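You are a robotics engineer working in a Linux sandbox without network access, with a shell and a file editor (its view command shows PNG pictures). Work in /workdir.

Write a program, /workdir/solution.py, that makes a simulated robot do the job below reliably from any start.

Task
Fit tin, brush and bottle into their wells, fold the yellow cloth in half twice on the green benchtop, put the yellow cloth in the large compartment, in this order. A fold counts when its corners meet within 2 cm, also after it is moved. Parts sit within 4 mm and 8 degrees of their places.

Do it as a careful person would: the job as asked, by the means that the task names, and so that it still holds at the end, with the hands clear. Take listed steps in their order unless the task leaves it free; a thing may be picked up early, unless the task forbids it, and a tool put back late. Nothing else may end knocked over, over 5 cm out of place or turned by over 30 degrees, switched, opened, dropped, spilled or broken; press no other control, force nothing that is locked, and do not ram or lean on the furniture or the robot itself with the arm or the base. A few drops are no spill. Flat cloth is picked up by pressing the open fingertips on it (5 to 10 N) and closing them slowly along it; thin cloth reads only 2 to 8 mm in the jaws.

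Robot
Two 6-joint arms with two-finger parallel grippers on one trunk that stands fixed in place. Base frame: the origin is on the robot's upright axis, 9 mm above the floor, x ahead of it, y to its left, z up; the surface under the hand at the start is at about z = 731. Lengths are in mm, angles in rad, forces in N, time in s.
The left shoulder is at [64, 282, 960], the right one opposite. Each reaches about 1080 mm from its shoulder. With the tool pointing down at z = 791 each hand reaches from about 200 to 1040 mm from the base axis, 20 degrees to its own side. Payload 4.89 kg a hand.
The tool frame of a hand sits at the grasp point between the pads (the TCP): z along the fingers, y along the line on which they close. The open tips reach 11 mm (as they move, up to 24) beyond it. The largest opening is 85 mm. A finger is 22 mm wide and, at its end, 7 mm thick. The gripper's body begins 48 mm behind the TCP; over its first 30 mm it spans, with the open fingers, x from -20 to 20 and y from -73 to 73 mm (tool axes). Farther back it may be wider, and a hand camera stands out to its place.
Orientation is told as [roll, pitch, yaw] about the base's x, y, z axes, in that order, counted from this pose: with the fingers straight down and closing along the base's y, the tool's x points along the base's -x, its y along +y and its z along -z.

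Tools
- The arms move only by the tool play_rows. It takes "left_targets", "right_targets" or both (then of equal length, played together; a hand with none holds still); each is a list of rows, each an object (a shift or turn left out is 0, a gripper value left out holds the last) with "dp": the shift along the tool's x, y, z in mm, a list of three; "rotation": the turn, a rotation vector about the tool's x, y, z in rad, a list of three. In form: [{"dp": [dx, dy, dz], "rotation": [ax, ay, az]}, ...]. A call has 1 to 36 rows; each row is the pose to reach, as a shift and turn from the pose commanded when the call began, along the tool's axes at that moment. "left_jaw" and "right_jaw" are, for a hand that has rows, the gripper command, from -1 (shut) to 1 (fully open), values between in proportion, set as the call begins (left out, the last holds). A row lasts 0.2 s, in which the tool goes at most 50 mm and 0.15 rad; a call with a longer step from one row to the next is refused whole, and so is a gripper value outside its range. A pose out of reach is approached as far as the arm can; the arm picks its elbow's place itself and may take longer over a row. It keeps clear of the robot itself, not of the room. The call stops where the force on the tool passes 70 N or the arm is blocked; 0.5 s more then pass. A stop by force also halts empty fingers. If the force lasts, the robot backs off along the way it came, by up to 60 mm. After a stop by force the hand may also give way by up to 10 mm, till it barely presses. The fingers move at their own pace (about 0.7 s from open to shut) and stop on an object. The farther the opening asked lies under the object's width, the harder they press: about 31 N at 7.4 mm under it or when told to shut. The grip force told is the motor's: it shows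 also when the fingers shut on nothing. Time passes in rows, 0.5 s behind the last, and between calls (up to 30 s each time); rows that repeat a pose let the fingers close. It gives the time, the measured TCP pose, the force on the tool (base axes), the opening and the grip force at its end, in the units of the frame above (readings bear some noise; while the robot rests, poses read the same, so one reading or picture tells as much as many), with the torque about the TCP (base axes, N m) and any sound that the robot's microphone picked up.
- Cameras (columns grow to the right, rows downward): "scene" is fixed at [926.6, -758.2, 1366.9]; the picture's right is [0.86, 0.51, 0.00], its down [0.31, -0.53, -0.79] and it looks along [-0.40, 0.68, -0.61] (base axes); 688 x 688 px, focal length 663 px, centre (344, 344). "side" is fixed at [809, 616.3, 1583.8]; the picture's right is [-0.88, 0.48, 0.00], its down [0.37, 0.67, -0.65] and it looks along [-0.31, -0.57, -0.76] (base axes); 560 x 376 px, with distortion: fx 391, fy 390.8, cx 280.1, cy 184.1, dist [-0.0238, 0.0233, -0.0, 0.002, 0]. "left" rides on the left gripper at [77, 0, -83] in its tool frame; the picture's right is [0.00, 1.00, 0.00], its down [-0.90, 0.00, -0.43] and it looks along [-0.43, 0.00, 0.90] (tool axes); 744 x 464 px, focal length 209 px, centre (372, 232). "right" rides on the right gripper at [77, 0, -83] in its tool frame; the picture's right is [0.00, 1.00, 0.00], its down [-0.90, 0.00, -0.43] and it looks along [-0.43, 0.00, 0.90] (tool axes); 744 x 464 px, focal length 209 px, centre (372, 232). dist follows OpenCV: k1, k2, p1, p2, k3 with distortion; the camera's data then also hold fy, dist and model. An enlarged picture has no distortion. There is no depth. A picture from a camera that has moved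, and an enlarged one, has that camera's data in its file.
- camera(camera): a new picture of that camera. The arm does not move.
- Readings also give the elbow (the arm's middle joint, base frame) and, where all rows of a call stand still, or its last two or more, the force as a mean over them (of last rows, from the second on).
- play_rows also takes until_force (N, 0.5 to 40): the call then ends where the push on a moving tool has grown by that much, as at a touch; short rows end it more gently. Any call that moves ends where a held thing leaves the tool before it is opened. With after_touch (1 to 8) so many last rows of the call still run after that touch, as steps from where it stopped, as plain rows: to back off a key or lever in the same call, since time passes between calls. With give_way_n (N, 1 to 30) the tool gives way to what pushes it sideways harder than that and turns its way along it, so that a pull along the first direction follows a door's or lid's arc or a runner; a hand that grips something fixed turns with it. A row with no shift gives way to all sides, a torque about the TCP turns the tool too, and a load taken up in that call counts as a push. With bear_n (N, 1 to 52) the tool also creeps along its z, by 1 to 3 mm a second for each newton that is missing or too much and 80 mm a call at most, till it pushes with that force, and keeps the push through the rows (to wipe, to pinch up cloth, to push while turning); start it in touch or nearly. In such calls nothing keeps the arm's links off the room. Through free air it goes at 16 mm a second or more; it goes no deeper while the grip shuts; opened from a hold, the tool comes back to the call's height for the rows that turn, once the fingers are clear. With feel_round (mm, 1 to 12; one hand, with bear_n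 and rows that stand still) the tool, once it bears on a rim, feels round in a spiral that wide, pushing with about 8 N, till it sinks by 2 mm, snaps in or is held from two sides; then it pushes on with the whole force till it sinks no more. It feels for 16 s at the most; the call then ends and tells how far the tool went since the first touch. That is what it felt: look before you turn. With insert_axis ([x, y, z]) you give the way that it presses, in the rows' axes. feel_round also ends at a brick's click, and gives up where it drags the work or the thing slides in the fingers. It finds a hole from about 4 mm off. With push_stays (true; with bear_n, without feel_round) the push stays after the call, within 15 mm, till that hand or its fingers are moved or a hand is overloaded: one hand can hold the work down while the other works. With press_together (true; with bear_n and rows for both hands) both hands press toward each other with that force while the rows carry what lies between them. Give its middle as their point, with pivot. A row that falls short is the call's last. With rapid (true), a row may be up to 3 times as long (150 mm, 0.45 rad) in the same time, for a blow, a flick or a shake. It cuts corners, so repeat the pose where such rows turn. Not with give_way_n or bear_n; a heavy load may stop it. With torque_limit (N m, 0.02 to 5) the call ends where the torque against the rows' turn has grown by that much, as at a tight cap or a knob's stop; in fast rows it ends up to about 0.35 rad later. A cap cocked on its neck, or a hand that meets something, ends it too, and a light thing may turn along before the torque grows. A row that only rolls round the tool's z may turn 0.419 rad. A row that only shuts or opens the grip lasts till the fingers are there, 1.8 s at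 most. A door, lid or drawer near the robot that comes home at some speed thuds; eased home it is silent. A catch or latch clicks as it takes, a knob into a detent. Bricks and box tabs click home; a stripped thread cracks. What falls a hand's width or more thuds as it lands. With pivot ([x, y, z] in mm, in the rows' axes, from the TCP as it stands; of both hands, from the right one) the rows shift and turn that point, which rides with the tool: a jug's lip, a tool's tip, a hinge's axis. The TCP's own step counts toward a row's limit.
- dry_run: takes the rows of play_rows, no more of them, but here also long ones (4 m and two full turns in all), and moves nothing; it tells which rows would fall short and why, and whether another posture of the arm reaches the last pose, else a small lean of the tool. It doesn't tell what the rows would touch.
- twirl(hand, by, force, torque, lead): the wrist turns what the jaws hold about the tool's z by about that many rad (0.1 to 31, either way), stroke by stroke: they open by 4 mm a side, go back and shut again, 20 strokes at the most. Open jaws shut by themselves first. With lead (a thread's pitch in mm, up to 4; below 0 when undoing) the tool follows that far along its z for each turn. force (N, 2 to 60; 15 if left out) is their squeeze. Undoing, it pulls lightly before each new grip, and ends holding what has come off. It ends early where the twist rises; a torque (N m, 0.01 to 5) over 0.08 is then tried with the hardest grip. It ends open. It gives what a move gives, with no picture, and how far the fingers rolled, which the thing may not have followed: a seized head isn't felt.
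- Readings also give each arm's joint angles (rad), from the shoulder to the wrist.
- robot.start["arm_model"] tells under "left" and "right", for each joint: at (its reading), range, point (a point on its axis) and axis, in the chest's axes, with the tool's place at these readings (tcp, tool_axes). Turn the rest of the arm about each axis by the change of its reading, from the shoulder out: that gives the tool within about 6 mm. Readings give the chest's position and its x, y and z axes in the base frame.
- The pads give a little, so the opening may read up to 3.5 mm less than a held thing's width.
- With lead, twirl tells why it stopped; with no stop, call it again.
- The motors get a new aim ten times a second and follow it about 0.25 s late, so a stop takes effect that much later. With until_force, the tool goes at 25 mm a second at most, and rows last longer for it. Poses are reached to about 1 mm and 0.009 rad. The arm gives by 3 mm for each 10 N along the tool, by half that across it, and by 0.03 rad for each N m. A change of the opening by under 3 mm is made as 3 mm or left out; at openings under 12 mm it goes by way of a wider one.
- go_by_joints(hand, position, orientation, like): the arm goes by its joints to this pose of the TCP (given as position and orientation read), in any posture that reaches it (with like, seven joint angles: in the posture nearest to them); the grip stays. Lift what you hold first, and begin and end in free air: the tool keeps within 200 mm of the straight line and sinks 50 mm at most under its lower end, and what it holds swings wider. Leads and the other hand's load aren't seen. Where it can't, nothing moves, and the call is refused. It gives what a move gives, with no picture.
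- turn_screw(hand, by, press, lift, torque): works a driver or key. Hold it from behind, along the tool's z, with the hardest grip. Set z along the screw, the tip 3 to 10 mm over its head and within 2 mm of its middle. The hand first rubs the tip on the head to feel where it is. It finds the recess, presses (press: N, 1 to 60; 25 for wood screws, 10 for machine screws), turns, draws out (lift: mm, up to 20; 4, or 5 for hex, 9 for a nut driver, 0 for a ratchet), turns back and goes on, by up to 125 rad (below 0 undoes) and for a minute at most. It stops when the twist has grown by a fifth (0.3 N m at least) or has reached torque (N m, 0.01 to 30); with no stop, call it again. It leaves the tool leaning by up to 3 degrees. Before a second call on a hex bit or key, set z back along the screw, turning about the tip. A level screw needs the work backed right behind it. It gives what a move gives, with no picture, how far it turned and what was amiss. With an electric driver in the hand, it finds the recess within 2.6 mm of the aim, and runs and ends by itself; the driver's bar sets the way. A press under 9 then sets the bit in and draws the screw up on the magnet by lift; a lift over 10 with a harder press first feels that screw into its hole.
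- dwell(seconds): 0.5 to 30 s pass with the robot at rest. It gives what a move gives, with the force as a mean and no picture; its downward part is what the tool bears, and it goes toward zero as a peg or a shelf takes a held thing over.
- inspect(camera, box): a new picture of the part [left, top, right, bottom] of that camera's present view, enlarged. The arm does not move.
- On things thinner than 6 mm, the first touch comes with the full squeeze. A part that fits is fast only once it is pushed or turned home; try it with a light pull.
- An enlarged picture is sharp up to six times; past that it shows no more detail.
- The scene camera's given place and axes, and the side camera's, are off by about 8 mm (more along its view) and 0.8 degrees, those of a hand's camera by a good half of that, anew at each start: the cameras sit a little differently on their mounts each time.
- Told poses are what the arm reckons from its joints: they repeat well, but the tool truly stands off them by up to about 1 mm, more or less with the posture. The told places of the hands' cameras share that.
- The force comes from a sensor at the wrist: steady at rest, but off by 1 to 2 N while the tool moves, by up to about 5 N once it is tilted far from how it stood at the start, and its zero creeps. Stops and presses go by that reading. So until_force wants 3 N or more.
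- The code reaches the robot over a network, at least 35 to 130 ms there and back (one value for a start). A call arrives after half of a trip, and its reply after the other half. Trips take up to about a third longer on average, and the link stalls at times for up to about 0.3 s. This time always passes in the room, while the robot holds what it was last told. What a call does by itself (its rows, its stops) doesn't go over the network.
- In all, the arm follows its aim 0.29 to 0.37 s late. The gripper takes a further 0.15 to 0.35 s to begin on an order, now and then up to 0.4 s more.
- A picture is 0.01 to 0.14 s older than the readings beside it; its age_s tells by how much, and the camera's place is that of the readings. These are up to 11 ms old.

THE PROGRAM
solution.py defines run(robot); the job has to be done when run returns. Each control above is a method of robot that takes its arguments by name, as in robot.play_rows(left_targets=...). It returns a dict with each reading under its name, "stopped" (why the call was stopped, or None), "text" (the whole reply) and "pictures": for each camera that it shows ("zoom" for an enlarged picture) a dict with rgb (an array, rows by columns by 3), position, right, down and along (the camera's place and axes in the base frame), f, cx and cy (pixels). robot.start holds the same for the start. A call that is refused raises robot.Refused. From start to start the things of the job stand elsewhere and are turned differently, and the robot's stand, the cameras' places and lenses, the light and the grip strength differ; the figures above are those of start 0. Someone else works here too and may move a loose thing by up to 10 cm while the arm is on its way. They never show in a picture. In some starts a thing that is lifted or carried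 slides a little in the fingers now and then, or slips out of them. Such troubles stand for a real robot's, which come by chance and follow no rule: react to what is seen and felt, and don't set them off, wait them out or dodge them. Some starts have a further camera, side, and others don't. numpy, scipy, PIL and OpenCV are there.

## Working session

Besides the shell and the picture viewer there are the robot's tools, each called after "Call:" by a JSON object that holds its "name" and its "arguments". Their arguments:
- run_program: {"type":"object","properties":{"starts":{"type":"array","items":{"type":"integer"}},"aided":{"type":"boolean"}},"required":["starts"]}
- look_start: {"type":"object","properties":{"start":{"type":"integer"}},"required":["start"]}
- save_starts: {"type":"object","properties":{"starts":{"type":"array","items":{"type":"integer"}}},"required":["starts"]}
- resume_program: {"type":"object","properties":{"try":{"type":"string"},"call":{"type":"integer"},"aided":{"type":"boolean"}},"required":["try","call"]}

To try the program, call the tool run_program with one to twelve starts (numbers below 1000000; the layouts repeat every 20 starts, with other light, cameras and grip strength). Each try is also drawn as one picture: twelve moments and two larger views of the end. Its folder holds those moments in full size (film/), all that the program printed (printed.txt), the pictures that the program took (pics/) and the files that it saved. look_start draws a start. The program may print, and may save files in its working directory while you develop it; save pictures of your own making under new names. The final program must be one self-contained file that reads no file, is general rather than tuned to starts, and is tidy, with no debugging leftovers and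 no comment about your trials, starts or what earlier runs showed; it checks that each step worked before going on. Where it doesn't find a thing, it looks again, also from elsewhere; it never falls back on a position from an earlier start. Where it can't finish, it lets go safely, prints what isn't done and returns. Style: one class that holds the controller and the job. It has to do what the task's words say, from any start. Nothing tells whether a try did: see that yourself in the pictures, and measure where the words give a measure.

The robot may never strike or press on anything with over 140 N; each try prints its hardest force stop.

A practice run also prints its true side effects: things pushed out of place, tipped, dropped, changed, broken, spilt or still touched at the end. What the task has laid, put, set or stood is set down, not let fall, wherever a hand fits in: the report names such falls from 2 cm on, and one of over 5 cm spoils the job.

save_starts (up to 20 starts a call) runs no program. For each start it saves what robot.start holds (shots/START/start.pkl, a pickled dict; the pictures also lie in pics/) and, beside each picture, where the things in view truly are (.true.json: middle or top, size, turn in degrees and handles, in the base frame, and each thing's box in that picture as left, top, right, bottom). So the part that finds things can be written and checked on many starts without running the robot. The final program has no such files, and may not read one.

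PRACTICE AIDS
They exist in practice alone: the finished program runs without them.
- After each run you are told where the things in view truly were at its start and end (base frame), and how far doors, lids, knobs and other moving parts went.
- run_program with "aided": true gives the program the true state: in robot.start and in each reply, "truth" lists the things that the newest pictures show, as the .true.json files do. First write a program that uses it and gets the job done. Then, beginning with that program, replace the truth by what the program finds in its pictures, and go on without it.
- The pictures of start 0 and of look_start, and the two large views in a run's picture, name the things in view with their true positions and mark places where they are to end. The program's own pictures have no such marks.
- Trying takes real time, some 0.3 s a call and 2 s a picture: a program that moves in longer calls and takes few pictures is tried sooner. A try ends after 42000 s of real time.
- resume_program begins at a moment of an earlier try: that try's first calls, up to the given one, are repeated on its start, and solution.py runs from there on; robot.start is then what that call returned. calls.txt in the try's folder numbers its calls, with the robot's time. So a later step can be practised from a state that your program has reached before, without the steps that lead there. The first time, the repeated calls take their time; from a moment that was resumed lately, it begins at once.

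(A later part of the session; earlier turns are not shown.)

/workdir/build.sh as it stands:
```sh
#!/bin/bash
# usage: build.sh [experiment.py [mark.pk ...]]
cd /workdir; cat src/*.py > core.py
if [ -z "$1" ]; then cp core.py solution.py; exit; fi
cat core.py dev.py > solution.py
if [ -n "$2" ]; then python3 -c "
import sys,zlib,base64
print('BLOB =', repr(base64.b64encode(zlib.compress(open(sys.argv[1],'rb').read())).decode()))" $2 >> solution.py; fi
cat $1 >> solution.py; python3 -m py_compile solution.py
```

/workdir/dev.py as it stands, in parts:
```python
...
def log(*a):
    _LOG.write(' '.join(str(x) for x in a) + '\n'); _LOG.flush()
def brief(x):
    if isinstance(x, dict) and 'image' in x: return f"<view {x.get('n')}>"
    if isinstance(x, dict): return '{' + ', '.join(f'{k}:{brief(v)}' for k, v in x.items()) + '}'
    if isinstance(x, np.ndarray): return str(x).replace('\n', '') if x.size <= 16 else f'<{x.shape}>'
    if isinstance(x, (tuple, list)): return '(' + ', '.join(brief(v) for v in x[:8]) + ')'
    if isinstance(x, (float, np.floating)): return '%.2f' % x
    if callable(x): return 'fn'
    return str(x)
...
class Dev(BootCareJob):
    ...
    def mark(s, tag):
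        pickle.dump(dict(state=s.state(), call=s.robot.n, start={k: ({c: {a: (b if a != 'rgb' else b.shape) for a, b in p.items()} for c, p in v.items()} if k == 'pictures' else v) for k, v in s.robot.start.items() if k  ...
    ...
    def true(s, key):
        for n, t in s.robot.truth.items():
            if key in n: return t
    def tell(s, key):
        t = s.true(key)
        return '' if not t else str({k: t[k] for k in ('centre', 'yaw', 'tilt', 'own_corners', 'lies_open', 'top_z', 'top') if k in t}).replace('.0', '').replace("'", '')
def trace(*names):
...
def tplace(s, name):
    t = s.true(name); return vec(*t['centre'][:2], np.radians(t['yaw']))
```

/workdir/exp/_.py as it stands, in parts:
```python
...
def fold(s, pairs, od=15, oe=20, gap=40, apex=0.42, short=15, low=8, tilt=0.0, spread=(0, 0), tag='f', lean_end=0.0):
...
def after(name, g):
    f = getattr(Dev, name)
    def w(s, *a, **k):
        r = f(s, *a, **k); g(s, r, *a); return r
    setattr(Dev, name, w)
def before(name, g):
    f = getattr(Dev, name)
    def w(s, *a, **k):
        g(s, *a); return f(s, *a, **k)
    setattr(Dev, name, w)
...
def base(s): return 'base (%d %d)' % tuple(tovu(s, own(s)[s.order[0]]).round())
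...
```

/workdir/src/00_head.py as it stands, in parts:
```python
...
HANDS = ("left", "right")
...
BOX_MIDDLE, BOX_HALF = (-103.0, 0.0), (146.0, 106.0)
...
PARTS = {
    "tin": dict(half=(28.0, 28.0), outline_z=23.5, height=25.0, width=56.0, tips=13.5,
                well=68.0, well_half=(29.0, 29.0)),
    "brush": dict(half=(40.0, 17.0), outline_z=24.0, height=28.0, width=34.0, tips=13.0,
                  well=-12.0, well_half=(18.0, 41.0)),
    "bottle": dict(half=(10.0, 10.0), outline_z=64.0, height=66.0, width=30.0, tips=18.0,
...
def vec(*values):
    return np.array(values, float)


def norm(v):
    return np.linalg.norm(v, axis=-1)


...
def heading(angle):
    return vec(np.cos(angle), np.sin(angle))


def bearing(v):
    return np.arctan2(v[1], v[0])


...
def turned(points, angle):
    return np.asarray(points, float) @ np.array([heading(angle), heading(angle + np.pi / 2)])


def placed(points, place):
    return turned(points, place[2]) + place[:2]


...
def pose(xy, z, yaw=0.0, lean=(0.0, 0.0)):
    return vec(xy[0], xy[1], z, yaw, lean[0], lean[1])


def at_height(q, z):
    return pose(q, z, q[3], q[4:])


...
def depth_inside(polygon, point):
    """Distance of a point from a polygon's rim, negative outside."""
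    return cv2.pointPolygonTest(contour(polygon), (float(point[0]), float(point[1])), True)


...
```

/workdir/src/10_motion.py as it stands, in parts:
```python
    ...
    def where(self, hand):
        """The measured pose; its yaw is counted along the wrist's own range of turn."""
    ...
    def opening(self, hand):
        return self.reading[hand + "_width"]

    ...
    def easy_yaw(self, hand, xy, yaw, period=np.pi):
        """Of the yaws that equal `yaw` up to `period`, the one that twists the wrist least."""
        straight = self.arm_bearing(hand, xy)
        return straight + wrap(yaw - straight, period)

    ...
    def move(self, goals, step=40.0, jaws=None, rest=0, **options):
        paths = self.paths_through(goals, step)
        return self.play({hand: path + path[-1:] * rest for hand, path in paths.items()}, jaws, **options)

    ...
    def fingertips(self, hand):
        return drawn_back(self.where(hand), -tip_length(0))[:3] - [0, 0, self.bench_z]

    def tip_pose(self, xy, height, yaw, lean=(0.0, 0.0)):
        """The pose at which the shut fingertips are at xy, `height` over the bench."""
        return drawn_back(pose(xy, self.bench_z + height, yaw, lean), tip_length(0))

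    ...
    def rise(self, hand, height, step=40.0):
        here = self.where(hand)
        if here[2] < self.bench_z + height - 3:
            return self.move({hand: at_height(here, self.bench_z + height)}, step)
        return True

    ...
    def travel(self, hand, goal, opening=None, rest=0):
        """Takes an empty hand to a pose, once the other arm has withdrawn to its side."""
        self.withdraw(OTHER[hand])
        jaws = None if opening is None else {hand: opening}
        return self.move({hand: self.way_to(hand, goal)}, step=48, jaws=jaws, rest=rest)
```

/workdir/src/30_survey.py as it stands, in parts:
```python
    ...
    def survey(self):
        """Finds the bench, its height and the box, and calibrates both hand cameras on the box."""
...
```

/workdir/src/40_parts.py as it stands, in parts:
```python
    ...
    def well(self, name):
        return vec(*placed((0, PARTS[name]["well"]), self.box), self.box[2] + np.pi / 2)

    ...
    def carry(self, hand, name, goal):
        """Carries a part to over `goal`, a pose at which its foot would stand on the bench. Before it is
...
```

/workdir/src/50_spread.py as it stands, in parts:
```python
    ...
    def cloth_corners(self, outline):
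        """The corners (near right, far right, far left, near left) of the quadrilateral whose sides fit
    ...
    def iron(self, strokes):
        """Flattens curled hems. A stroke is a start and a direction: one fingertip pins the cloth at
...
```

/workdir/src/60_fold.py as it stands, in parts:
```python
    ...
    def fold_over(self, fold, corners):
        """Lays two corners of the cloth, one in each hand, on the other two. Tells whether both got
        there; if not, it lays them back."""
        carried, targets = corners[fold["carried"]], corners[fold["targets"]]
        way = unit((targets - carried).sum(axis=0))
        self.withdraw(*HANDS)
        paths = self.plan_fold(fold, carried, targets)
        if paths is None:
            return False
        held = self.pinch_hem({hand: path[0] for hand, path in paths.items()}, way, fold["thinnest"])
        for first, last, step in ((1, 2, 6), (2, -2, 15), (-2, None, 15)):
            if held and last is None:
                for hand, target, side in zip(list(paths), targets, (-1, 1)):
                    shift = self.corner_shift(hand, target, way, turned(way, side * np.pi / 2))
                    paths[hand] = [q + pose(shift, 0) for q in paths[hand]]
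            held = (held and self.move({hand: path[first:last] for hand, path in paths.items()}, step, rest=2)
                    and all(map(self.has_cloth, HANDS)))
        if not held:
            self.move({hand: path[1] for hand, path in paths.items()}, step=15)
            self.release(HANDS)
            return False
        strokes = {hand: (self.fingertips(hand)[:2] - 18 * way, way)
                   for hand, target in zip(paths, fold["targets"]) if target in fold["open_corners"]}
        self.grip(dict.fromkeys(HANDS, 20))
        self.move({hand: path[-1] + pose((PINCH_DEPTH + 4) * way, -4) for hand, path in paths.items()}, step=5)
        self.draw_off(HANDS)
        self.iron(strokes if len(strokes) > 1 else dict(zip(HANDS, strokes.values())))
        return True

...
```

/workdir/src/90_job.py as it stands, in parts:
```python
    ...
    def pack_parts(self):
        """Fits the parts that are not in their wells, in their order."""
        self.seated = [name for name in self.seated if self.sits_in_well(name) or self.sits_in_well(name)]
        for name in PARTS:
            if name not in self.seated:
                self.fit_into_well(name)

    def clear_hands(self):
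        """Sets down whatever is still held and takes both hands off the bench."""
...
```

```bash
cd /workdir && python3 - <<'EOF'
p='/workdir/src/60_fold.py'; t=open(p).read()
t=t.replace('''        strokes = {hand: (self.fingertips(hand)[:2] - 18 * way, way)
                   for hand, target in zip(paths, fold["targets"]) if target in fold["open_corners"]}
''','''        strokes = [(self.fingertips(hand)[:2] - 18 * way, way)
                   for hand, target in zip(paths, fold["targets"]) if target in fold["open_corners"]]
''').replace('self.iron(strokes if len(strokes) > 1 else dict(zip(HANDS, strokes.values())))','self.iron(dict(zip(HANDS, strokes)))')
open(p,'w').write(t)
EOF
cat > exp/z0.py <<'EOF'
import os
RUN = int(os.path.basename(os.getcwd())[:3]); START = int(os.path.basename(os.getcwd()).split('start')[1])
def tovu(s, p): return turned(np.asarray(p)[..., :2] - s.T[:2], -s.T[2])
def own(s): return np.array(s.true('cloth')['own_corners'])
def now(s): return f"[{s.robot.n} {s.reading['time']:.0f}s]"
def fmt(P): return ' '.join('(%d %d %d)' % tuple(np.round(x)) for x in P)
def vuz(s): c = own(s); return np.column_stack([tovu(s, c), c[:, 2] - s.bench_z])
def R(s, tag):
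    if not getattr(s, 'folding', 0): return
    p = vuz(s)[s.order]; base = p[0, :2].copy()
    if s.folding == 1: p[:2, :2] -= base; p[2:, :2] -= p[3, :2].copy(); log('REL', tag, fmt(p), 'base', base.round())
    else: p[:, :2] -= base; log('REL', tag, fmt(p), 'xy %d' % norm(p[:, None, :2] - p[None, :, :2]).max(), '3d %d' % norm(p[:, None] - p[None]).max(), 'base', base.round())
def _sv(s, *a): t = s.true('benchtop'); s.T = vec(*t['top'][:2], np.radians(t['yaw'] + 90))
before('survey', _sv); after('survey', lambda s, r: (log('places', s.places, 'z err %.1f' % (s.bench_z - s.true('benchtop')['top'][2])), s.mark('survey')))
def _fo(s, r, view, image, outline, place, z, spans):
    if spans == (8, 4, 2): log('    fit dz %.1f share %.2f' % (r[1] - z, r[3]))
after('fit_outline', _fo)
trace('locate', 'fit_part', 'take', 'carry', 'lower_into_well', 'sits_in_well', 'stand_up', 'set_aside', 'search')
after('lying_place', lambda s, r, name, *a: r is not None and log('LYING', r, s.tell(name)))
after('calibrate', lambda s, r, h: r or log('CALIBRATION FAILED', h))
def _mb(s, r):
    t = s.true('care box'); log(now(s), 'box', s.box, 'err', (placed(BOX_MIDDLE, s.box) - t['centre'][:2]).round(1))
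after('measure_box', _mb)
def _see(s, r, *a):
    outline = r[0]; cs, stray = s.cloth_corners(outline)
    pickle.dump(dict(outline=outline, own=own(s), z=s.bench_z, view=s.robot.n, stage=s.stage, open=s.true('cloth')['lies_open'], let_go_at=s.let_go_at), open(f'o{s.robot.n:03d}.pk', 'wb'))
    log('SEE', now(s), fmt(vuz(s)), 'open', s.true('cloth')['lies_open'], 'quad', norm(cs - np.roll(cs, -1, 0)).round(), 'stray %.0f' % stray, np.round([-depth_inside(outline, c) for c in cs]) if stray < 50 else '')
after('see_cloth', _see)
def _pp(s, r, hand, point, *a):
    d = norm(own(s)[:, :2] - point); s.picks = dict(getattr(s, 'picks', None) or {}, **{hand: '%s%d:%d' % (hand[0], d.argmin(), d.min())})
after('pinch_pose', _pp)
def _pinch(s, r, G, *a):
    if getattr(s, 'folding', 0): log('WIDTHS', [s.opening(h) for h in G]); R(s, 'pinch')
    else: log('  pinch', [(getattr(s, 'picks', None) or {}).get(h) for h in G], [s.opening(h) for h in G])
after('pinch', _pinch)
after('lay_out', lambda s, r: log('  lay_out', r, np.round(norm(s.let_go_at[0] - s.let_go_at[-1]))))
after('trail', lambda s, r, *a: log('  trail')); after('iron', lambda s, r, *a: log('  iron'))
def _spread(s, *a): s.folding = 0; s.picks = {}
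before('spread', _spread); before('shake_out', lambda s: (_spread(s), log('REOPEN')))
def _flat(s, r, *a):
    s.cycle = getattr(s, 'cycle', -1) + 1
    if r is not None: s.corners = r; s.mark(f'flat{s.cycle}')
after('spread', _flat)
def _bf(s, fold, c):
    s.folding = 1 if fold['carried'][0] == 2 else 2; s.corners = c
    if s.folding == 1: o = own(s)[:, :2]; s.order = [int(norm(o - c[i]).argmin()) for i in (3, 2, 1, 0)]
    else: s.mark(f'once{s.cycle}')
    s.own0 = own(s)
before('fold_over', _bf)
after('fold_over', lambda s, r, *a: R(s, 'fold%d' % s.folding) if r else log('LOST'))
after('plan_fold', lambda s, r, *a: log('plan', None if r is None else brief((list(r), [norm(p[1][4:]) for p in r.values()]))))
def _cs(s, r, hand, corner, *a):
    i = norm(s.own0[:, :2] - corner).argmin(); log('  shift', hand, turned(r, -s.T[2]).round(1), 'true', turned(own(s)[i, :2] - corner, -s.T[2]).round(1), 'moved', turned((own(s) - s.own0)[i, :2], -s.T[2]).round(1))
after('corner_shift', _cs)
before('grip', lambda s, jaws, *a: list(jaws.values()) == [20, 20] and R(s, 'down'))
before('iron', lambda s, *a: R(s, 'released'))
after('pull', lambda s, r, *a: R(s, 'pulled'))
after('draw_in', lambda s, r, *a: R(s, 'stowed'))
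after('judge_fold', lambda s, r, *a: log('JUDGE excess %.0f short %.0f' % (r[1], depth_inside(r[0], r[2]))))
def _st(s, c, *a): s.corners = c; s.mark(f'twice{s.cycle}')
before('stow', _st); after('stow', lambda s, r, *a: (log('STOW', r, now(s)), s.mark(f'boxed{s.cycle}')))
before('pack_cloth', lambda s: s.mark('parts'))
def verdict(s):
    for name in PARTS:
        t = s.true(name); log('VERDICT', name, (vec(*t['centre'][:2]) - s.well(name)[:2]).round(1), 'foot %.0f' % (t['foot_top_z'][0] - s.bench_z), 'tilt', t['tilt'])
EOF
cat > mk.sh <<'EOF'
#!/bin/bash
# usage: mk.sh X [mark.pk]
cd /workdir; cat exp/z0.py exp/$1.py > exp/_.py; ./build.sh exp/_.py $2
EOF
cat > exp/z1.py <<'EOF'
def topple(s):
    p = tplace(s, 'bottle')[:2]; h = 'left'; d = heading(START * 1.3)
    s.travel(h, s.tip_pose(p - 35 * d, 60, s.easy_yaw(h, p, bearing(d) + np.pi / 2)), 0); p = tplace(s, 'bottle')[:2]
    s.move({h: s.tip_pose(p + 25 * d, 60, s.where(h)[3])}, step=15); s.rise(h, 130); log('toppled', s.tell('bottle'))
def misdrop(name, offset, height):
    real = Dev.lower_into_well; done = []
    def f(s, n, standing):
        if n != name or done: return real(s, n, standing)
        done.append(1); w = s.well(n); g = pose(w[:2] + turned(offset, s.box[2]), standing, s.easy_yaw('right', w, w[2]))
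        s.carry('right', n, g); s.move({'right': at_height(g, standing + height)}, until_force=5); log('MISDROP', name)
    Dev.lower_into_well = f
@guarded
def run(s):
    s.survey()
    if START in (0, 2): topple(s)
    if START == 0: misdrop('tin', (0, 9), 34); misdrop('brush', (7, 0), 34)
    if START == 2: misdrop('tin', (-48, 0), 44); misdrop('brush', (0, -10), 34)
    if START == 7: misdrop('tin', (0, 44), 44); misdrop('brush', (47, 0), 44); misdrop('bottle', (-45, 10), 44)
    if START == 8: misdrop('tin', (20, 0), 44); misdrop('brush', (-45, 0), 44); misdrop('bottle', (9, 0), 44)
    try: s.pack_parts(); s.pack_parts()
    finally: verdict(s); s.clear_hands()
EOF
./mk.sh z1
```

```text
(no output)
```

Call:
{"name": "run_program", "arguments": {"starts": [0,2,7,8,3,15,19,12], "aided": true}}

```text
start 0: the program crashed; ended at 0 s after 0 calls; force stops 0; side effects: none; picture: runs/054_start0/film.png
truly, at the start (base frame, mm): red balm tin middle [557.0, 405.0, 743.0], turned 30.0 degrees; boot brush middle [581.0, 296.0, 745.0], turned 75.0 degrees; small oil bottle middle [532.0, 163.0, 764.0], turned -27.0 degrees; yellow cloth middle [764.0, 230.0, 752.0], its own corners [[713.0, 371.0, 736.0], [737.0, 219.0, 731.0], [889.0, 146.0, 731.0], [675.0, 188.0, 731.0]], 28% lying open; green benchtop top [816.0, -4.0, 731.0], turned -86.0 degrees; large compartment top [644.0, -351.0, 735.0], turned -86.0 degrees; black care box middle [684.0, -348.0, 746.0], turned -86.0 degrees
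truly, at the end (base frame, mm): red balm tin middle [557.0, 405.0, 743.0], turned 30.0 degrees; boot brush middle [581.0, 296.0, 745.0], turned 75.0 degrees; small oil bottle middle [532.0, 163.0, 764.0], turned -27.0 degrees; yellow cloth middle [764.0, 230.0, 752.0], its own corners [[713.0, 371.0, 736.0], [737.0, 219.0, 731.0], [889.0, 146.0, 731.0], [675.0, 188.0, 731.0]], 28% lying open; green benchtop top [816.0, -4.0, 731.0], turned -86.0 degrees; large compartment top [644.0, -351.0, 735.0], turned -86.0 degrees; black care box middle [684.0, -348.0, 746.0], turned -86.0 degrees
Traceback (most recent call last):
  File "solution.py", line 1526, in <module>
    before('survey', _sv); after('survey', lambda s, r: (log('places', s.places, 'z err %.1f' % (s.bench_z - s.true('benchtop')['top'][2])), s.mark('survey')))
    ^^^^^^
NameError: name 'before' is not defined

start 2: the program crashed; ended at 0 s after 0 calls; force stops 0; side effects: none; picture: runs/054_start2/film.png
truly, at the start (base frame, mm): red balm tin middle [628.0, 229.0, 752.0], turned -89.0 degrees; boot brush middle [532.0, -122.0, 753.0], turned -160.0 degrees; small oil bottle middle [511.0, -32.0, 772.0], turned 55.0 degrees; yellow cloth middle [776.0, -64.0, 760.0], its own corners [[734.0, 43.0, 740.0], [759.0, -67.0, 740.0], [892.0, -172.0, 740.0], [702.0, -55.0, 742.0]], 27% lying open; green benchtop top [758.0, -275.0, 739.0], turned -103.0 degrees; large compartment top [494.0, -558.0, 743.0], turned -103.0 degrees; black care box middle [533.0, -567.0, 754.0], turned -103.0 degrees
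truly, at the end (base frame, mm): red balm tin middle [628.0, 229.0, 752.0], turned -89.0 degrees; boot brush middle [532.0, -122.0, 753.0], turned -160.0 degrees; small oil bottle middle [511.0, -32.0, 772.0], turned 55.0 degrees; yellow cloth middle [776.0, -64.0, 760.0], its own corners [[734.0, 43.0, 740.0], [759.0, -67.0, 740.0], [892.0, -172.0, 740.0], [702.0, -55.0, 742.0]], 27% lying open; green benchtop top [758.0, -275.0, 739.0], turned -103.0 degrees; large compartment top [494.0, -558.0, 743.0], turned -103.0 degrees; black care box middle [533.0, -567.0, 754.0], turned -103.0 degrees
Traceback (most recent call last):
  File "solution.py", line 1526, in <module>
    before('survey', _sv); after('survey', lambda s, r: (log('places', s.places, 'z err %.1f' % (s.bench_z - s.true('benchtop')['top'][2])), s.mark('survey')))
    ^^^^^^
NameError: name 'before' is not defined

start 7: the program crashed; ended at 0 s after 0 calls; force stops 0; side effects: none; picture: runs/054_start7/film.png
truly, at the start (base frame, mm): red balm tin middle [418.0, 394.0, 745.0], turned -27.0 degrees; boot brush middle [400.0, 174.0, 746.0], turned -174.0 degrees; small oil bottle middle [362.0, 95.0, 765.0], turned -62.0 degrees; yellow cloth middle [579.0, 266.0, 754.0], its own corners [[534.0, 379.0, 734.0], [537.0, 259.0, 733.0], [706.0, 198.0, 733.0], [491.0, 245.0, 734.0]], 28% lying open; green benchtop top [666.0, 54.0, 732.0], turned -81.0 degrees; large compartment top [526.0, -307.0, 736.0], turned -81.0 degrees; black care box middle [565.0, -301.0, 747.0], turned -81.0 degrees
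truly, at the end (base frame, mm): red balm tin middle [418.0, 394.0, 745.0], turned -27.0 degrees; boot brush middle [400.0, 174.0, 746.0], turned -174.0 degrees; small oil bottle middle [362.0, 95.0, 765.0], turned -62.0 degrees; yellow cloth middle [579.0, 266.0, 754.0], its own corners [[534.0, 379.0, 734.0], [537.0, 259.0, 733.0], [706.0, 198.0, 733.0], [491.0, 245.0, 734.0]], 28% lying open; green benchtop top [666.0, 54.0, 732.0], turned -81.0 degrees; large compartment top [526.0, -307.0, 736.0], turned -81.0 degrees; black care box middle [565.0, -301.0, 747.0], turned -81.0 degrees
Traceback (most recent call last):
  File "solution.py", line 1526, in <module>
    before('survey', _sv); after('survey', lambda s, r: (log('places', s.places, 'z err %.1f' % (s.bench_z - s.true('benchtop')['top'][2])), s.mark('survey')))
    ^^^^^^
NameError: name 'before' is not defined

start 8: the program crashed; ended at 0 s after 0 calls; force stops 0; side effects: none; picture: runs/054_start8/film.png
truly, at the start (base frame, mm): red balm tin middle [549.0, 269.0, 748.0], turned 10.0 degrees; boot brush middle [524.0, 158.0, 750.0], turned -5.0 degrees; small oil bottle middle [576.0, -37.0, 769.0], turned -52.0 degrees; yellow cloth middle [734.0, 53.0, 755.0], its own corners [[790.0, 193.0, 737.0], [728.0, 49.0, 737.0], [802.0, -89.0, 737.0], [638.0, 93.0, 737.0]], 32% lying open; green benchtop top [739.0, -168.0, 736.0], turned -102.0 degrees; large compartment top [479.0, -455.0, 740.0], turned -102.0 degrees; black care box middle [518.0, -463.0, 751.0], turned -102.0 degrees
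truly, at the end (base frame, mm): red balm tin middle [549.0, 269.0, 748.0], turned 10.0 degrees; boot brush middle [524.0, 158.0, 750.0], turned -5.0 degrees; small oil bottle middle [576.0, -37.0, 769.0], turned -52.0 degrees; yellow cloth middle [734.0, 53.0, 755.0], its own corners [[790.0, 193.0, 737.0], [728.0, 49.0, 737.0], [802.0, -89.0, 737.0], [638.0, 93.0, 737.0]], 32% lying open; green benchtop top [739.0, -168.0, 736.0], turned -102.0 degrees; large compartment top [479.0, -455.0, 740.0], turned -102.0 degrees; black care box middle [518.0, -463.0, 751.0], turned -102.0 degrees
Traceback (most recent call last):
  File "solution.py", line 1526, in <module>
    before('survey', _sv); after('survey', lambda s, r: (log('places', s.places, 'z err %.1f' % (s.bench_z - s.true('benchtop')['top'][2])), s.mark('survey')))
    ^^^^^^
NameError: name 'before' is not defined

start 3: the program crashed; ended at 0 s after 0 calls; force stops 0; side effects: none; picture: runs/054_start3/film.png
truly, at the start (base frame, mm): red balm tin middle [546.0, 24.0, 762.0], turned 173.0 degrees; boot brush middle [417.0, 266.0, 764.0], turned 143.0 degrees; small oil bottle middle [392.0, 361.0, 783.0], turned -53.0 degrees; yellow cloth middle [626.0, 223.0, 769.0], its own corners [[606.0, 377.0, 754.0], [635.0, 222.0, 751.0], [730.0, 125.0, 751.0], [541.0, 222.0, 753.0]], 29% lying open; green benchtop top [684.0, -5.0, 750.0], turned -85.0 degrees; large compartment top [521.0, -357.0, 754.0], turned -85.0 degrees; black care box middle [561.0, -353.0, 765.0], turned -85.0 degrees
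truly, at the end (base frame, mm): red balm tin middle [546.0, 24.0, 762.0], turned 173.0 degrees; boot brush middle [417.0, 266.0, 764.0], turned 143.0 degrees; small oil bottle middle [392.0, 361.0, 783.0], turned -53.0 degrees; yellow cloth middle [626.0, 223.0, 769.0], its own corners [[606.0, 377.0, 754.0], [635.0, 222.0, 751.0], [730.0, 125.0, 751.0], [541.0, 222.0, 753.0]], 29% lying open; green benchtop top [684.0, -5.0, 750.0], turned -85.0 degrees; large compartment top [521.0, -357.0, 754.0], turned -85.0 degrees; black care box middle [561.0, -353.0, 765.0], turned -85.0 degrees
Traceback (most recent call last):
  File "solution.py", line 1526, in <module>
    before('survey', _sv); after('survey', lambda s, r: (log('places', s.places, 'z err %.1f' % (s.bench_z - s.true('benchtop')['top'][2])), s.mark('survey')))
    ^^^^^^
NameError: name 'before' is not defined

start 15: the program crashed; ended at 0 s after 0 calls; force stops 0; side effects: none; picture: runs/054_start15/film.png
truly, at the start (base frame, mm): red balm tin middle [543.0, 222.0, 746.0], turned -6.0 degrees; boot brush middle [505.0, -102.0, 747.0], turned -145.0 degrees; small oil bottle middle [557.0, 51.0, 766.0], turned -3.0 degrees; yellow cloth middle [754.0, 64.0, 753.0], its own corners [[787.0, 199.0, 734.0], [737.0, 73.0, 734.0], [793.0, -71.0, 734.0], [673.0, 101.0, 736.0]], 29% lying open; green benchtop top [727.0, -185.0, 733.0], turned -99.0 degrees; large compartment top [480.0, -483.0, 737.0], turned -99.0 degrees; black care box middle [519.0, -490.0, 748.0], turned -99.0 degrees
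truly, at the end (base frame, mm): red balm tin middle [543.0, 222.0, 746.0], turned -6.0 degrees; boot brush middle [505.0, -102.0, 747.0], turned -145.0 degrees; small oil bottle middle [557.0, 51.0, 766.0], turned -3.0 degrees; yellow cloth middle [754.0, 64.0, 753.0], its own corners [[787.0, 199.0, 734.0], [737.0, 73.0, 734.0], [793.0, -71.0, 734.0], [673.0, 101.0, 736.0]], 29% lying open; green benchtop top [727.0, -185.0, 733.0], turned -99.0 degrees; large compartment top [480.0, -483.0, 737.0], turned -99.0 degrees; black care box middle [519.0, -490.0, 748.0], turned -99.0 degrees
Traceback (most recent call last):
  File "solution.py", line 1526, in <module>
    before('survey', _sv); after('survey', lambda s, r: (log('places', s.places, 'z err %.1f' % (s.bench_z - s.true('benchtop')['top'][2])), s.mark('survey')))
    ^^^^^^
NameError: name 'before' is not defined

start 19: the program crashed; ended at 0 s after 0 calls; force stops 0; side effects: none; picture: runs/054_start19/film.png
truly, at the start (base frame, mm): red balm tin middle [386.0, 344.0, 747.0], turned -136.0 degrees; boot brush middle [438.0, 3.0, 748.0], turned -159.0 degrees; small oil bottle middle [555.0, 133.0, 767.0], turned 29.0 degrees; yellow cloth middle [600.0, 255.0, 754.0], its own corners [[574.0, 378.0, 737.0], [599.0, 251.0, 735.0], [705.0, 143.0, 735.0], [518.0, 275.0, 744.0]], 29% lying open; green benchtop top [714.0, 61.0, 734.0], turned -82.0 degrees; large compartment top [570.0, -299.0, 738.0], turned -82.0 degrees; black care box middle [610.0, -293.0, 749.0], turned -82.0 degrees
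truly, at the end (base frame, mm): red balm tin middle [386.0, 344.0, 747.0], turned -136.0 degrees; boot brush middle [438.0, 3.0, 748.0], turned -159.0 degrees; small oil bottle middle [555.0, 133.0, 767.0], turned 29.0 degrees; yellow cloth middle [600.0, 255.0, 754.0], its own corners [[574.0, 378.0, 737.0], [599.0, 251.0, 735.0], [705.0, 143.0, 735.0], [518.0, 275.0, 744.0]], 29% lying open; green benchtop top [714.0, 61.0, 734.0], turned -82.0 degrees; large compartment top [570.0, -299.0, 738.0], turned -82.0 degrees; black care box middle [610.0, -293.0, 749.0], turned -82.0 degrees
Traceback (most recent call last):
  File "solution.py", line 1526, in <module>
    before('survey', _sv); after('survey', lambda s, r: (log('places', s.places, 'z err %.1f' % (s.bench_z - s.true('benchtop')['top'][2])), s.mark('survey')))
    ^^^^^^
NameError: name 'before' is not defined

start 12: the program crashed; ended at 0 s after 0 calls; force stops 0; side effects: none; picture: runs/054_start12/film.png
truly, at the start (base frame, mm): red balm tin middle [554.0, 332.0, 755.0], turned -122.0 degrees; boot brush middle [435.0, 129.0, 756.0], turned 151.0 degrees; small oil bottle middle [511.0, 62.0, 775.0], turned -63.0 degrees; yellow cloth middle [684.0, 113.0, 760.0], its own corners [[716.0, 224.0, 743.0], [668.0, 117.0, 743.0], [726.0, -37.0, 743.0], [637.0, 152.0, 743.0]], 28% lying open; green benchtop top [696.0, -180.0, 742.0], turned -96.0 degrees; large compartment top [467.0, -492.0, 746.0], turned -96.0 degrees; black care box middle [506.0, -496.0, 757.0], turned -96.0 degrees
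truly, at the end (base frame, mm): red balm tin middle [554.0, 332.0, 755.0], turned -122.0 degrees; boot brush middle [435.0, 129.0, 756.0], turned 151.0 degrees; small oil bottle middle [511.0, 62.0, 775.0], turned -63.0 degrees; yellow cloth middle [684.0, 113.0, 760.0], its own corners [[716.0, 224.0, 743.0], [668.0, 117.0, 743.0], [726.0, -37.0, 743.0], [637.0, 152.0, 743.0]], 28% lying open; green benchtop top [696.0, -180.0, 742.0], turned -96.0 degrees; large compartment top [467.0, -492.0, 746.0], turned -96.0 degrees; black care box middle [506.0, -496.0, 757.0], turned -96.0 degrees
Traceback (most recent call last):
  File "solution.py", line 1526, in <module>
    before('survey', _sv); after('survey', lambda s, r: (log('places', s.places, 'z err %.1f' % (s.bench_z - s.true('benchtop')['top'][2])), s.mark('survey')))
    ^^^^^^
NameError: name 'before' is not defined
```

```bash
cd /workdir && cat mk.sh build.sh && cat dev.py && cat exp/z0.py && cat exp/z1.py && head -12 exp/q0.py
```

```text
#!/bin/bash
# usage: mk.sh X [mark.pk]
cd /workdir; cat exp/z0.py exp/$1.py > exp/_.py; ./build.sh exp/_.py $2
#!/bin/bash
# usage: build.sh [experiment.py [mark.pk ...]]
cd /workdir; cat src/*.py > core.py
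if [ -z "$1" ]; then cp core.py solution.py; exit; fi
cat core.py dev.py > solution.py
if [ -n "$2" ]; then python3 -c "
import sys,zlib,base64
print('BLOB =', repr(base64.b64encode(zlib.compress(open(sys.argv[1],'rb').read())).decode()))" $2 >> solution.py; fi
cat $1 >> solution.py; python3 -m py_compile solution.py


# ---------------- development harness (not part of the final program)
import pickle, time, traceback, functools, base64, zlib
np.set_printoptions(precision=2, suppress=True, linewidth=220)
_LOG = open('log.txt', 'w')
def log(*a):
    _LOG.write(' '.join(str(x) for x in a) + '\n'); _LOG.flush()
def brief(x):
    if isinstance(x, dict) and 'image' in x: return f"<view {x.get('n')}>"
    if isinstance(x, dict): return '{' + ', '.join(f'{k}:{brief(v)}' for k, v in x.items()) + '}'
    if isinstance(x, np.ndarray): return str(x).replace('\n', '') if x.size <= 16 else f'<{x.shape}>'
    if isinstance(x, (tuple, list)): return '(' + ', '.join(brief(v) for v in x[:8]) + ')'
    if isinstance(x, (float, np.floating)): return '%.2f' % x
    if callable(x): return 'fn'
    return str(x)
class Spy:
    def __init__(s, robot):
        s.robot = robot; s.start = robot.start; s.Refused = robot.Refused; s.n = 0; s.truth = {}; s.pic = None; s.note(robot.start)
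    def note(s, r):
        for x in r.get('truth') or []: s.truth[x['name']] = x
        if r.get('pictures'): s.pic = list(r['pictures'].values())[0]
    def __getattr__(s, name):
        def call(**kw):
            r = getattr(s.robot, name)(**kw); s.n += 1; s.note(r)
            if r.get('stopped') and 'as much as was asked' not in r['stopped']: log('   STOP', s.n, r['stopped'])
            extra = [l for l in r['text'].split('\n') if 'sound' in l or 'heard' in l or 'short' in l or 'felt' in l]
            if extra and name != 'dry_run': log('   TEXT', s.n, [l[:10] + l[l.find('('):][:75] if '(' in l else l for l in extra])
            return r
        return call
class Dev(BootCareJob):
    depth = 0
    def __init__(s, robot):
        super().__init__(Spy(robot))
    def state(s): return {k: v for k, v in s.__dict__.items() if k not in ('robot', 'reading', 'depth') and not callable(v)}
    def mark(s, tag):
        pickle.dump(dict(state=s.state(), call=s.robot.n, start={k: ({c: {a: (b if a != 'rgb' else b.shape) for a, b in p.items()} for c, p in v.items()} if k == 'pictures' else v) for k, v in s.robot.start.items() if k in ('arm_model', 'pictures')}), open(f'mark_{tag}.pk', 'wb')); log('MARK', tag, 'call', s.robot.n)
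    def restore(s, blob):
        d = pickle.loads(zlib.decompress(base64.b64decode(blob))); s.__dict__.update(d['state'])
        st = dict(s.robot.start); st['arm_model'] = d['start']['arm_model']
        st['pictures'] = {c: dict(p, rgb=np.zeros(p['rgb'], np.uint8)) for c, p in d['start']['pictures'].items()}
        s.robot.start = st
        s.reading = s.robot.dwell(seconds=0.5)
    def look(s, hand, *a, **k):
        v = super().look(hand, *a, **k); v['n'] = s.robot.n
        cv2.imwrite(f'v{s.robot.n:03d}.png', s.robot.pic['rgb'][:, :, ::-1])
        pickle.dump(dict(view={k: x for k, x in v.items() if k != 'image'}, truth=dict(s.robot.truth), state=s.state(), where={h: s.where(h) for h in HANDS}, width={h: s.opening(h) for h in HANDS}), open(f'v{s.robot.n:03d}.pkl', 'wb'))
        return v
    def true(s, key):
        for n, t in s.robot.truth.items():
            if key in n: return t
    def tell(s, key):
        t = s.true(key)
        return '' if not t else str({k: t[k] for k in ('centre', 'yaw', 'tilt', 'own_corners', 'lies_open', 'top_z', 'top') if k in t}).replace('.0', '').replace("'", '')
def trace(*names):
    for name in names:
        def make(name, f):
            @functools.wraps(f)
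            def g(s, *a, **k):
                s.depth += 1
                try: r = f(s, *a, **k)
                finally: s.depth -= 1
                key = next((x for x in a if isinstance(x, str) and x in PARTS), None)
                log(' ' * s.depth + f"[{s.robot.n} {s.reading['time']:.0f}s] {name}({', '.join(brief(x) for x in a)}) -> {brief(r)}", s.tell(key) if key else '')
                return r
            return g
        setattr(Dev, name, make(name, getattr(Dev, name)))
def guarded(f):
    def run(robot):
        s = Dev(robot); t = time.time()
        try: f(s)
        except Exception: log(traceback.format_exc()); print(traceback.format_exc().strip().split('\n')[-1][:200])
        log('END', s.reading['time'], 'real', time.time() - t, 'cpu', time.process_time())
    return run
def cheat(s):
    t = s.true('benchtop'); s.bench_z = t['top'][2]; a = np.radians(t['yaw'] + 90)
    s.bench = placed(rectangle((345, 610)), vec(*t['top'][:2], a))
    s.box = vec(*(vec(*s.true('care box')['centre'][:2]) + 103 * heading(a)), a)
    s.T = vec(*t['top'][:2], a)
def tplace(s, name):
    t = s.true(name); return vec(*t['centre'][:2], np.radians(t['yaw']))
import os
RUN = int(os.path.basename(os.getcwd())[:3]); START = int(os.path.basename(os.getcwd()).split('start')[1])
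def tovu(s, p): return turned(np.asarray(p)[..., :2] - s.T[:2], -s.T[2])
def own(s): return np.array(s.true('cloth')['own_corners'])
def now(s): return f"[{s.robot.n} {s.reading['time']:.0f}s]"
def fmt(P): return ' '.join('(%d %d %d)' % tuple(np.round(x)) for x in P)
def vuz(s): c = own(s); return np.column_stack([tovu(s, c), c[:, 2] - s.bench_z])
def R(s, tag):
    if not getattr(s, 'folding', 0): return
    p = vuz(s)[s.order]; base = p[0, :2].copy()
    if s.folding == 1: p[:2, :2] -= base; p[2:, :2] -= p[3, :2].copy(); log('REL', tag, fmt(p), 'base', base.round())
    else: p[:, :2] -= base; log('REL', tag, fmt(p), 'xy %d' % norm(p[:, None, :2] - p[None, :, :2]).max(), '3d %d' % norm(p[:, None] - p[None]).max(), 'base', base.round())
def _sv(s, *a): t = s.true('benchtop'); s.T = vec(*t['top'][:2], np.radians(t['yaw'] + 90))
before('survey', _sv); after('survey', lambda s, r: (log('places', s.places, 'z err %.1f' % (s.bench_z - s.true('benchtop')['top'][2])), s.mark('survey')))
def _fo(s, r, view, image, outline, place, z, spans):
    if spans == (8, 4, 2): log('    fit dz %.1f share %.2f' % (r[1] - z, r[3]))
after('fit_outline', _fo)
trace('locate', 'fit_part', 'take', 'carry', 'lower_into_well', 'sits_in_well', 'stand_up', 'set_aside', 'search')
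after('lying_place', lambda s, r, name, *a: r is not None and log('LYING', r, s.tell(name)))
after('calibrate', lambda s, r, h: r or log('CALIBRATION FAILED', h))
def _mb(s, r):
    t = s.true('care box'); log(now(s), 'box', s.box, 'err', (placed(BOX_MIDDLE, s.box) - t['centre'][:2]).round(1))
after('measure_box', _mb)
def _see(s, r, *a):
    outline = r[0]; cs, stray = s.cloth_corners(outline)
    pickle.dump(dict(outline=outline, own=own(s), z=s.bench_z, view=s.robot.n, stage=s.stage, open=s.true('cloth')['lies_open'], let_go_at=s.let_go_at), open(f'o{s.robot.n:03d}.pk', 'wb'))
    log('SEE', now(s), fmt(vuz(s)), 'open', s.true('cloth')['lies_open'], 'quad', norm(cs - np.roll(cs, -1, 0)).round(), 'stray %.0f' % stray, np.round([-depth_inside(outline, c) for c in cs]) if stray < 50 else '')
after('see_cloth', _see)
def _pp(s, r, hand, point, *a):
    d = norm(own(s)[:, :2] - point); s.picks = dict(getattr(s, 'picks', None) or {}, **{hand: '%s%d:%d' % (hand[0], d.argmin(), d.min())})
after('pinch_pose', _pp)
def _pinch(s, r, G, *a):
    if getattr(s, 'folding', 0): log('WIDTHS', [s.opening(h) for h in G]); R(s, 'pinch')
    else: log('  pinch', [(getattr(s, 'picks', None) or {}).get(h) for h in G], [s.opening(h) for h in G])
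after('pinch', _pinch)
after('lay_out', lambda s, r: log('  lay_out', r, np.round(norm(s.let_go_at[0] - s.let_go_at[-1]))))
after('trail', lambda s, r, *a: log('  trail')); after('iron', lambda s, r, *a: log('  iron'))
def _spread(s, *a): s.folding = 0; s.picks = {}
before('spread', _spread); before('shake_out', lambda s: (_spread(s), log('REOPEN')))
def _flat(s, r, *a):
    s.cycle = getattr(s, 'cycle', -1) + 1
    if r is not None: s.corners = r; s.mark(f'flat{s.cycle}')
after('spread', _flat)
def _bf(s, fold, c):
    s.folding = 1 if fold['carried'][0] == 2 else 2; s.corners = c
    if s.folding == 1: o = own(s)[:, :2]; s.order = [int(norm(o - c[i]).argmin()) for i in (3, 2, 1, 0)]
    else: s.mark(f'once{s.cycle}')
    s.own0 = own(s)
before('fold_over', _bf)
after('fold_over', lambda s, r, *a: R(s, 'fold%d' % s.folding) if r else log('LOST'))
after('plan_fold', lambda s, r, *a: log('plan', None if r is None else brief((list(r), [norm(p[1][4:]) for p in r.values()]))))
def _cs(s, r, hand, corner, *a):
    i = norm(s.own0[:, :2] - corner).argmin(); log('  shift', hand, turned(r, -s.T[2]).round(1), 'true', turned(own(s)[i, :2] - corner, -s.T[2]).round(1), 'moved', turned((own(s) - s.own0)[i, :2], -s.T[2]).round(1))
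after('corner_shift', _cs)
before('grip', lambda s, jaws, *a: list(jaws.values()) == [20, 20] and R(s, 'down'))
before('iron', lambda s, *a: R(s, 'released'))
after('pull', lambda s, r, *a: R(s, 'pulled'))
after('draw_in', lambda s, r, *a: R(s, 'stowed'))
after('judge_fold', lambda s, r, *a: log('JUDGE excess %.0f short %.0f' % (r[1], depth_inside(r[0], r[2]))))
def _st(s, c, *a): s.corners = c; s.mark(f'twice{s.cycle}')
before('stow', _st); after('stow', lambda s, r, *a: (log('STOW', r, now(s)), s.mark(f'boxed{s.cycle}')))
before('pack_cloth', lambda s: s.mark('parts'))
def verdict(s):
    for name in PARTS:
        t = s.true(name); log('VERDICT', name, (vec(*t['centre'][:2]) - s.well(name)[:2]).round(1), 'foot %.0f' % (t['foot_top_z'][0] - s.bench_z), 'tilt', t['tilt'])
def topple(s):
    p = tplace(s, 'bottle')[:2]; h = 'left'; d = heading(START * 1.3)
    s.travel(h, s.tip_pose(p - 35 * d, 60, s.easy_yaw(h, p, bearing(d) + np.pi / 2)), 0); p = tplace(s, 'bottle')[:2]
    s.move({h: s.tip_pose(p + 25 * d, 60, s.where(h)[3])}, step=15); s.rise(h, 130); log('toppled', s.tell('bottle'))
def misdrop(name, offset, height):
    real = Dev.lower_into_well; done = []
    def f(s, n, standing):
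        if n != name or done: return real(s, n, standing)
        done.append(1); w = s.well(n); g = pose(w[:2] + turned(offset, s.box[2]), standing, s.easy_yaw('right', w, w[2]))
        s.carry('right', n, g); s.move({'right': at_height(g, standing + height)}, until_force=5); log('MISDROP', name)
    Dev.lower_into_well = f
@guarded
def run(s):
    s.survey()
    if START in (0, 2): topple(s)
    if START == 0: misdrop('tin', (0, 9), 34); misdrop('brush', (7, 0), 34)
    if START == 2: misdrop('tin', (-48, 0), 44); misdrop('brush', (0, -10), 34)
    if START == 7: misdrop('tin', (0, 44), 44); misdrop('brush', (47, 0), 44); misdrop('bottle', (-45, 10), 44)
    if START == 8: misdrop('tin', (20, 0), 44); misdrop('brush', (-45, 0), 44); misdrop('bottle', (9, 0), 44)
    try: s.pack_parts(); s.pack_parts()
    finally: verdict(s); s.clear_hands()
def after(name, g):
    f = getattr(Dev, name)
    def w(s, *a, **k):
        r = f(s, *a, **k); g(s, r, *a); return r
    setattr(Dev, name, w)
def before(name, g):
    f = getattr(Dev, name)
    def w(s, *a, **k):
        g(s, *a); return f(s, *a, **k)
    setattr(Dev, name, w)
def R(s, tag):
    if getattr(s, 'folding', 0): (rel if s.folding > 1 else rel1)(s, tag)
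```

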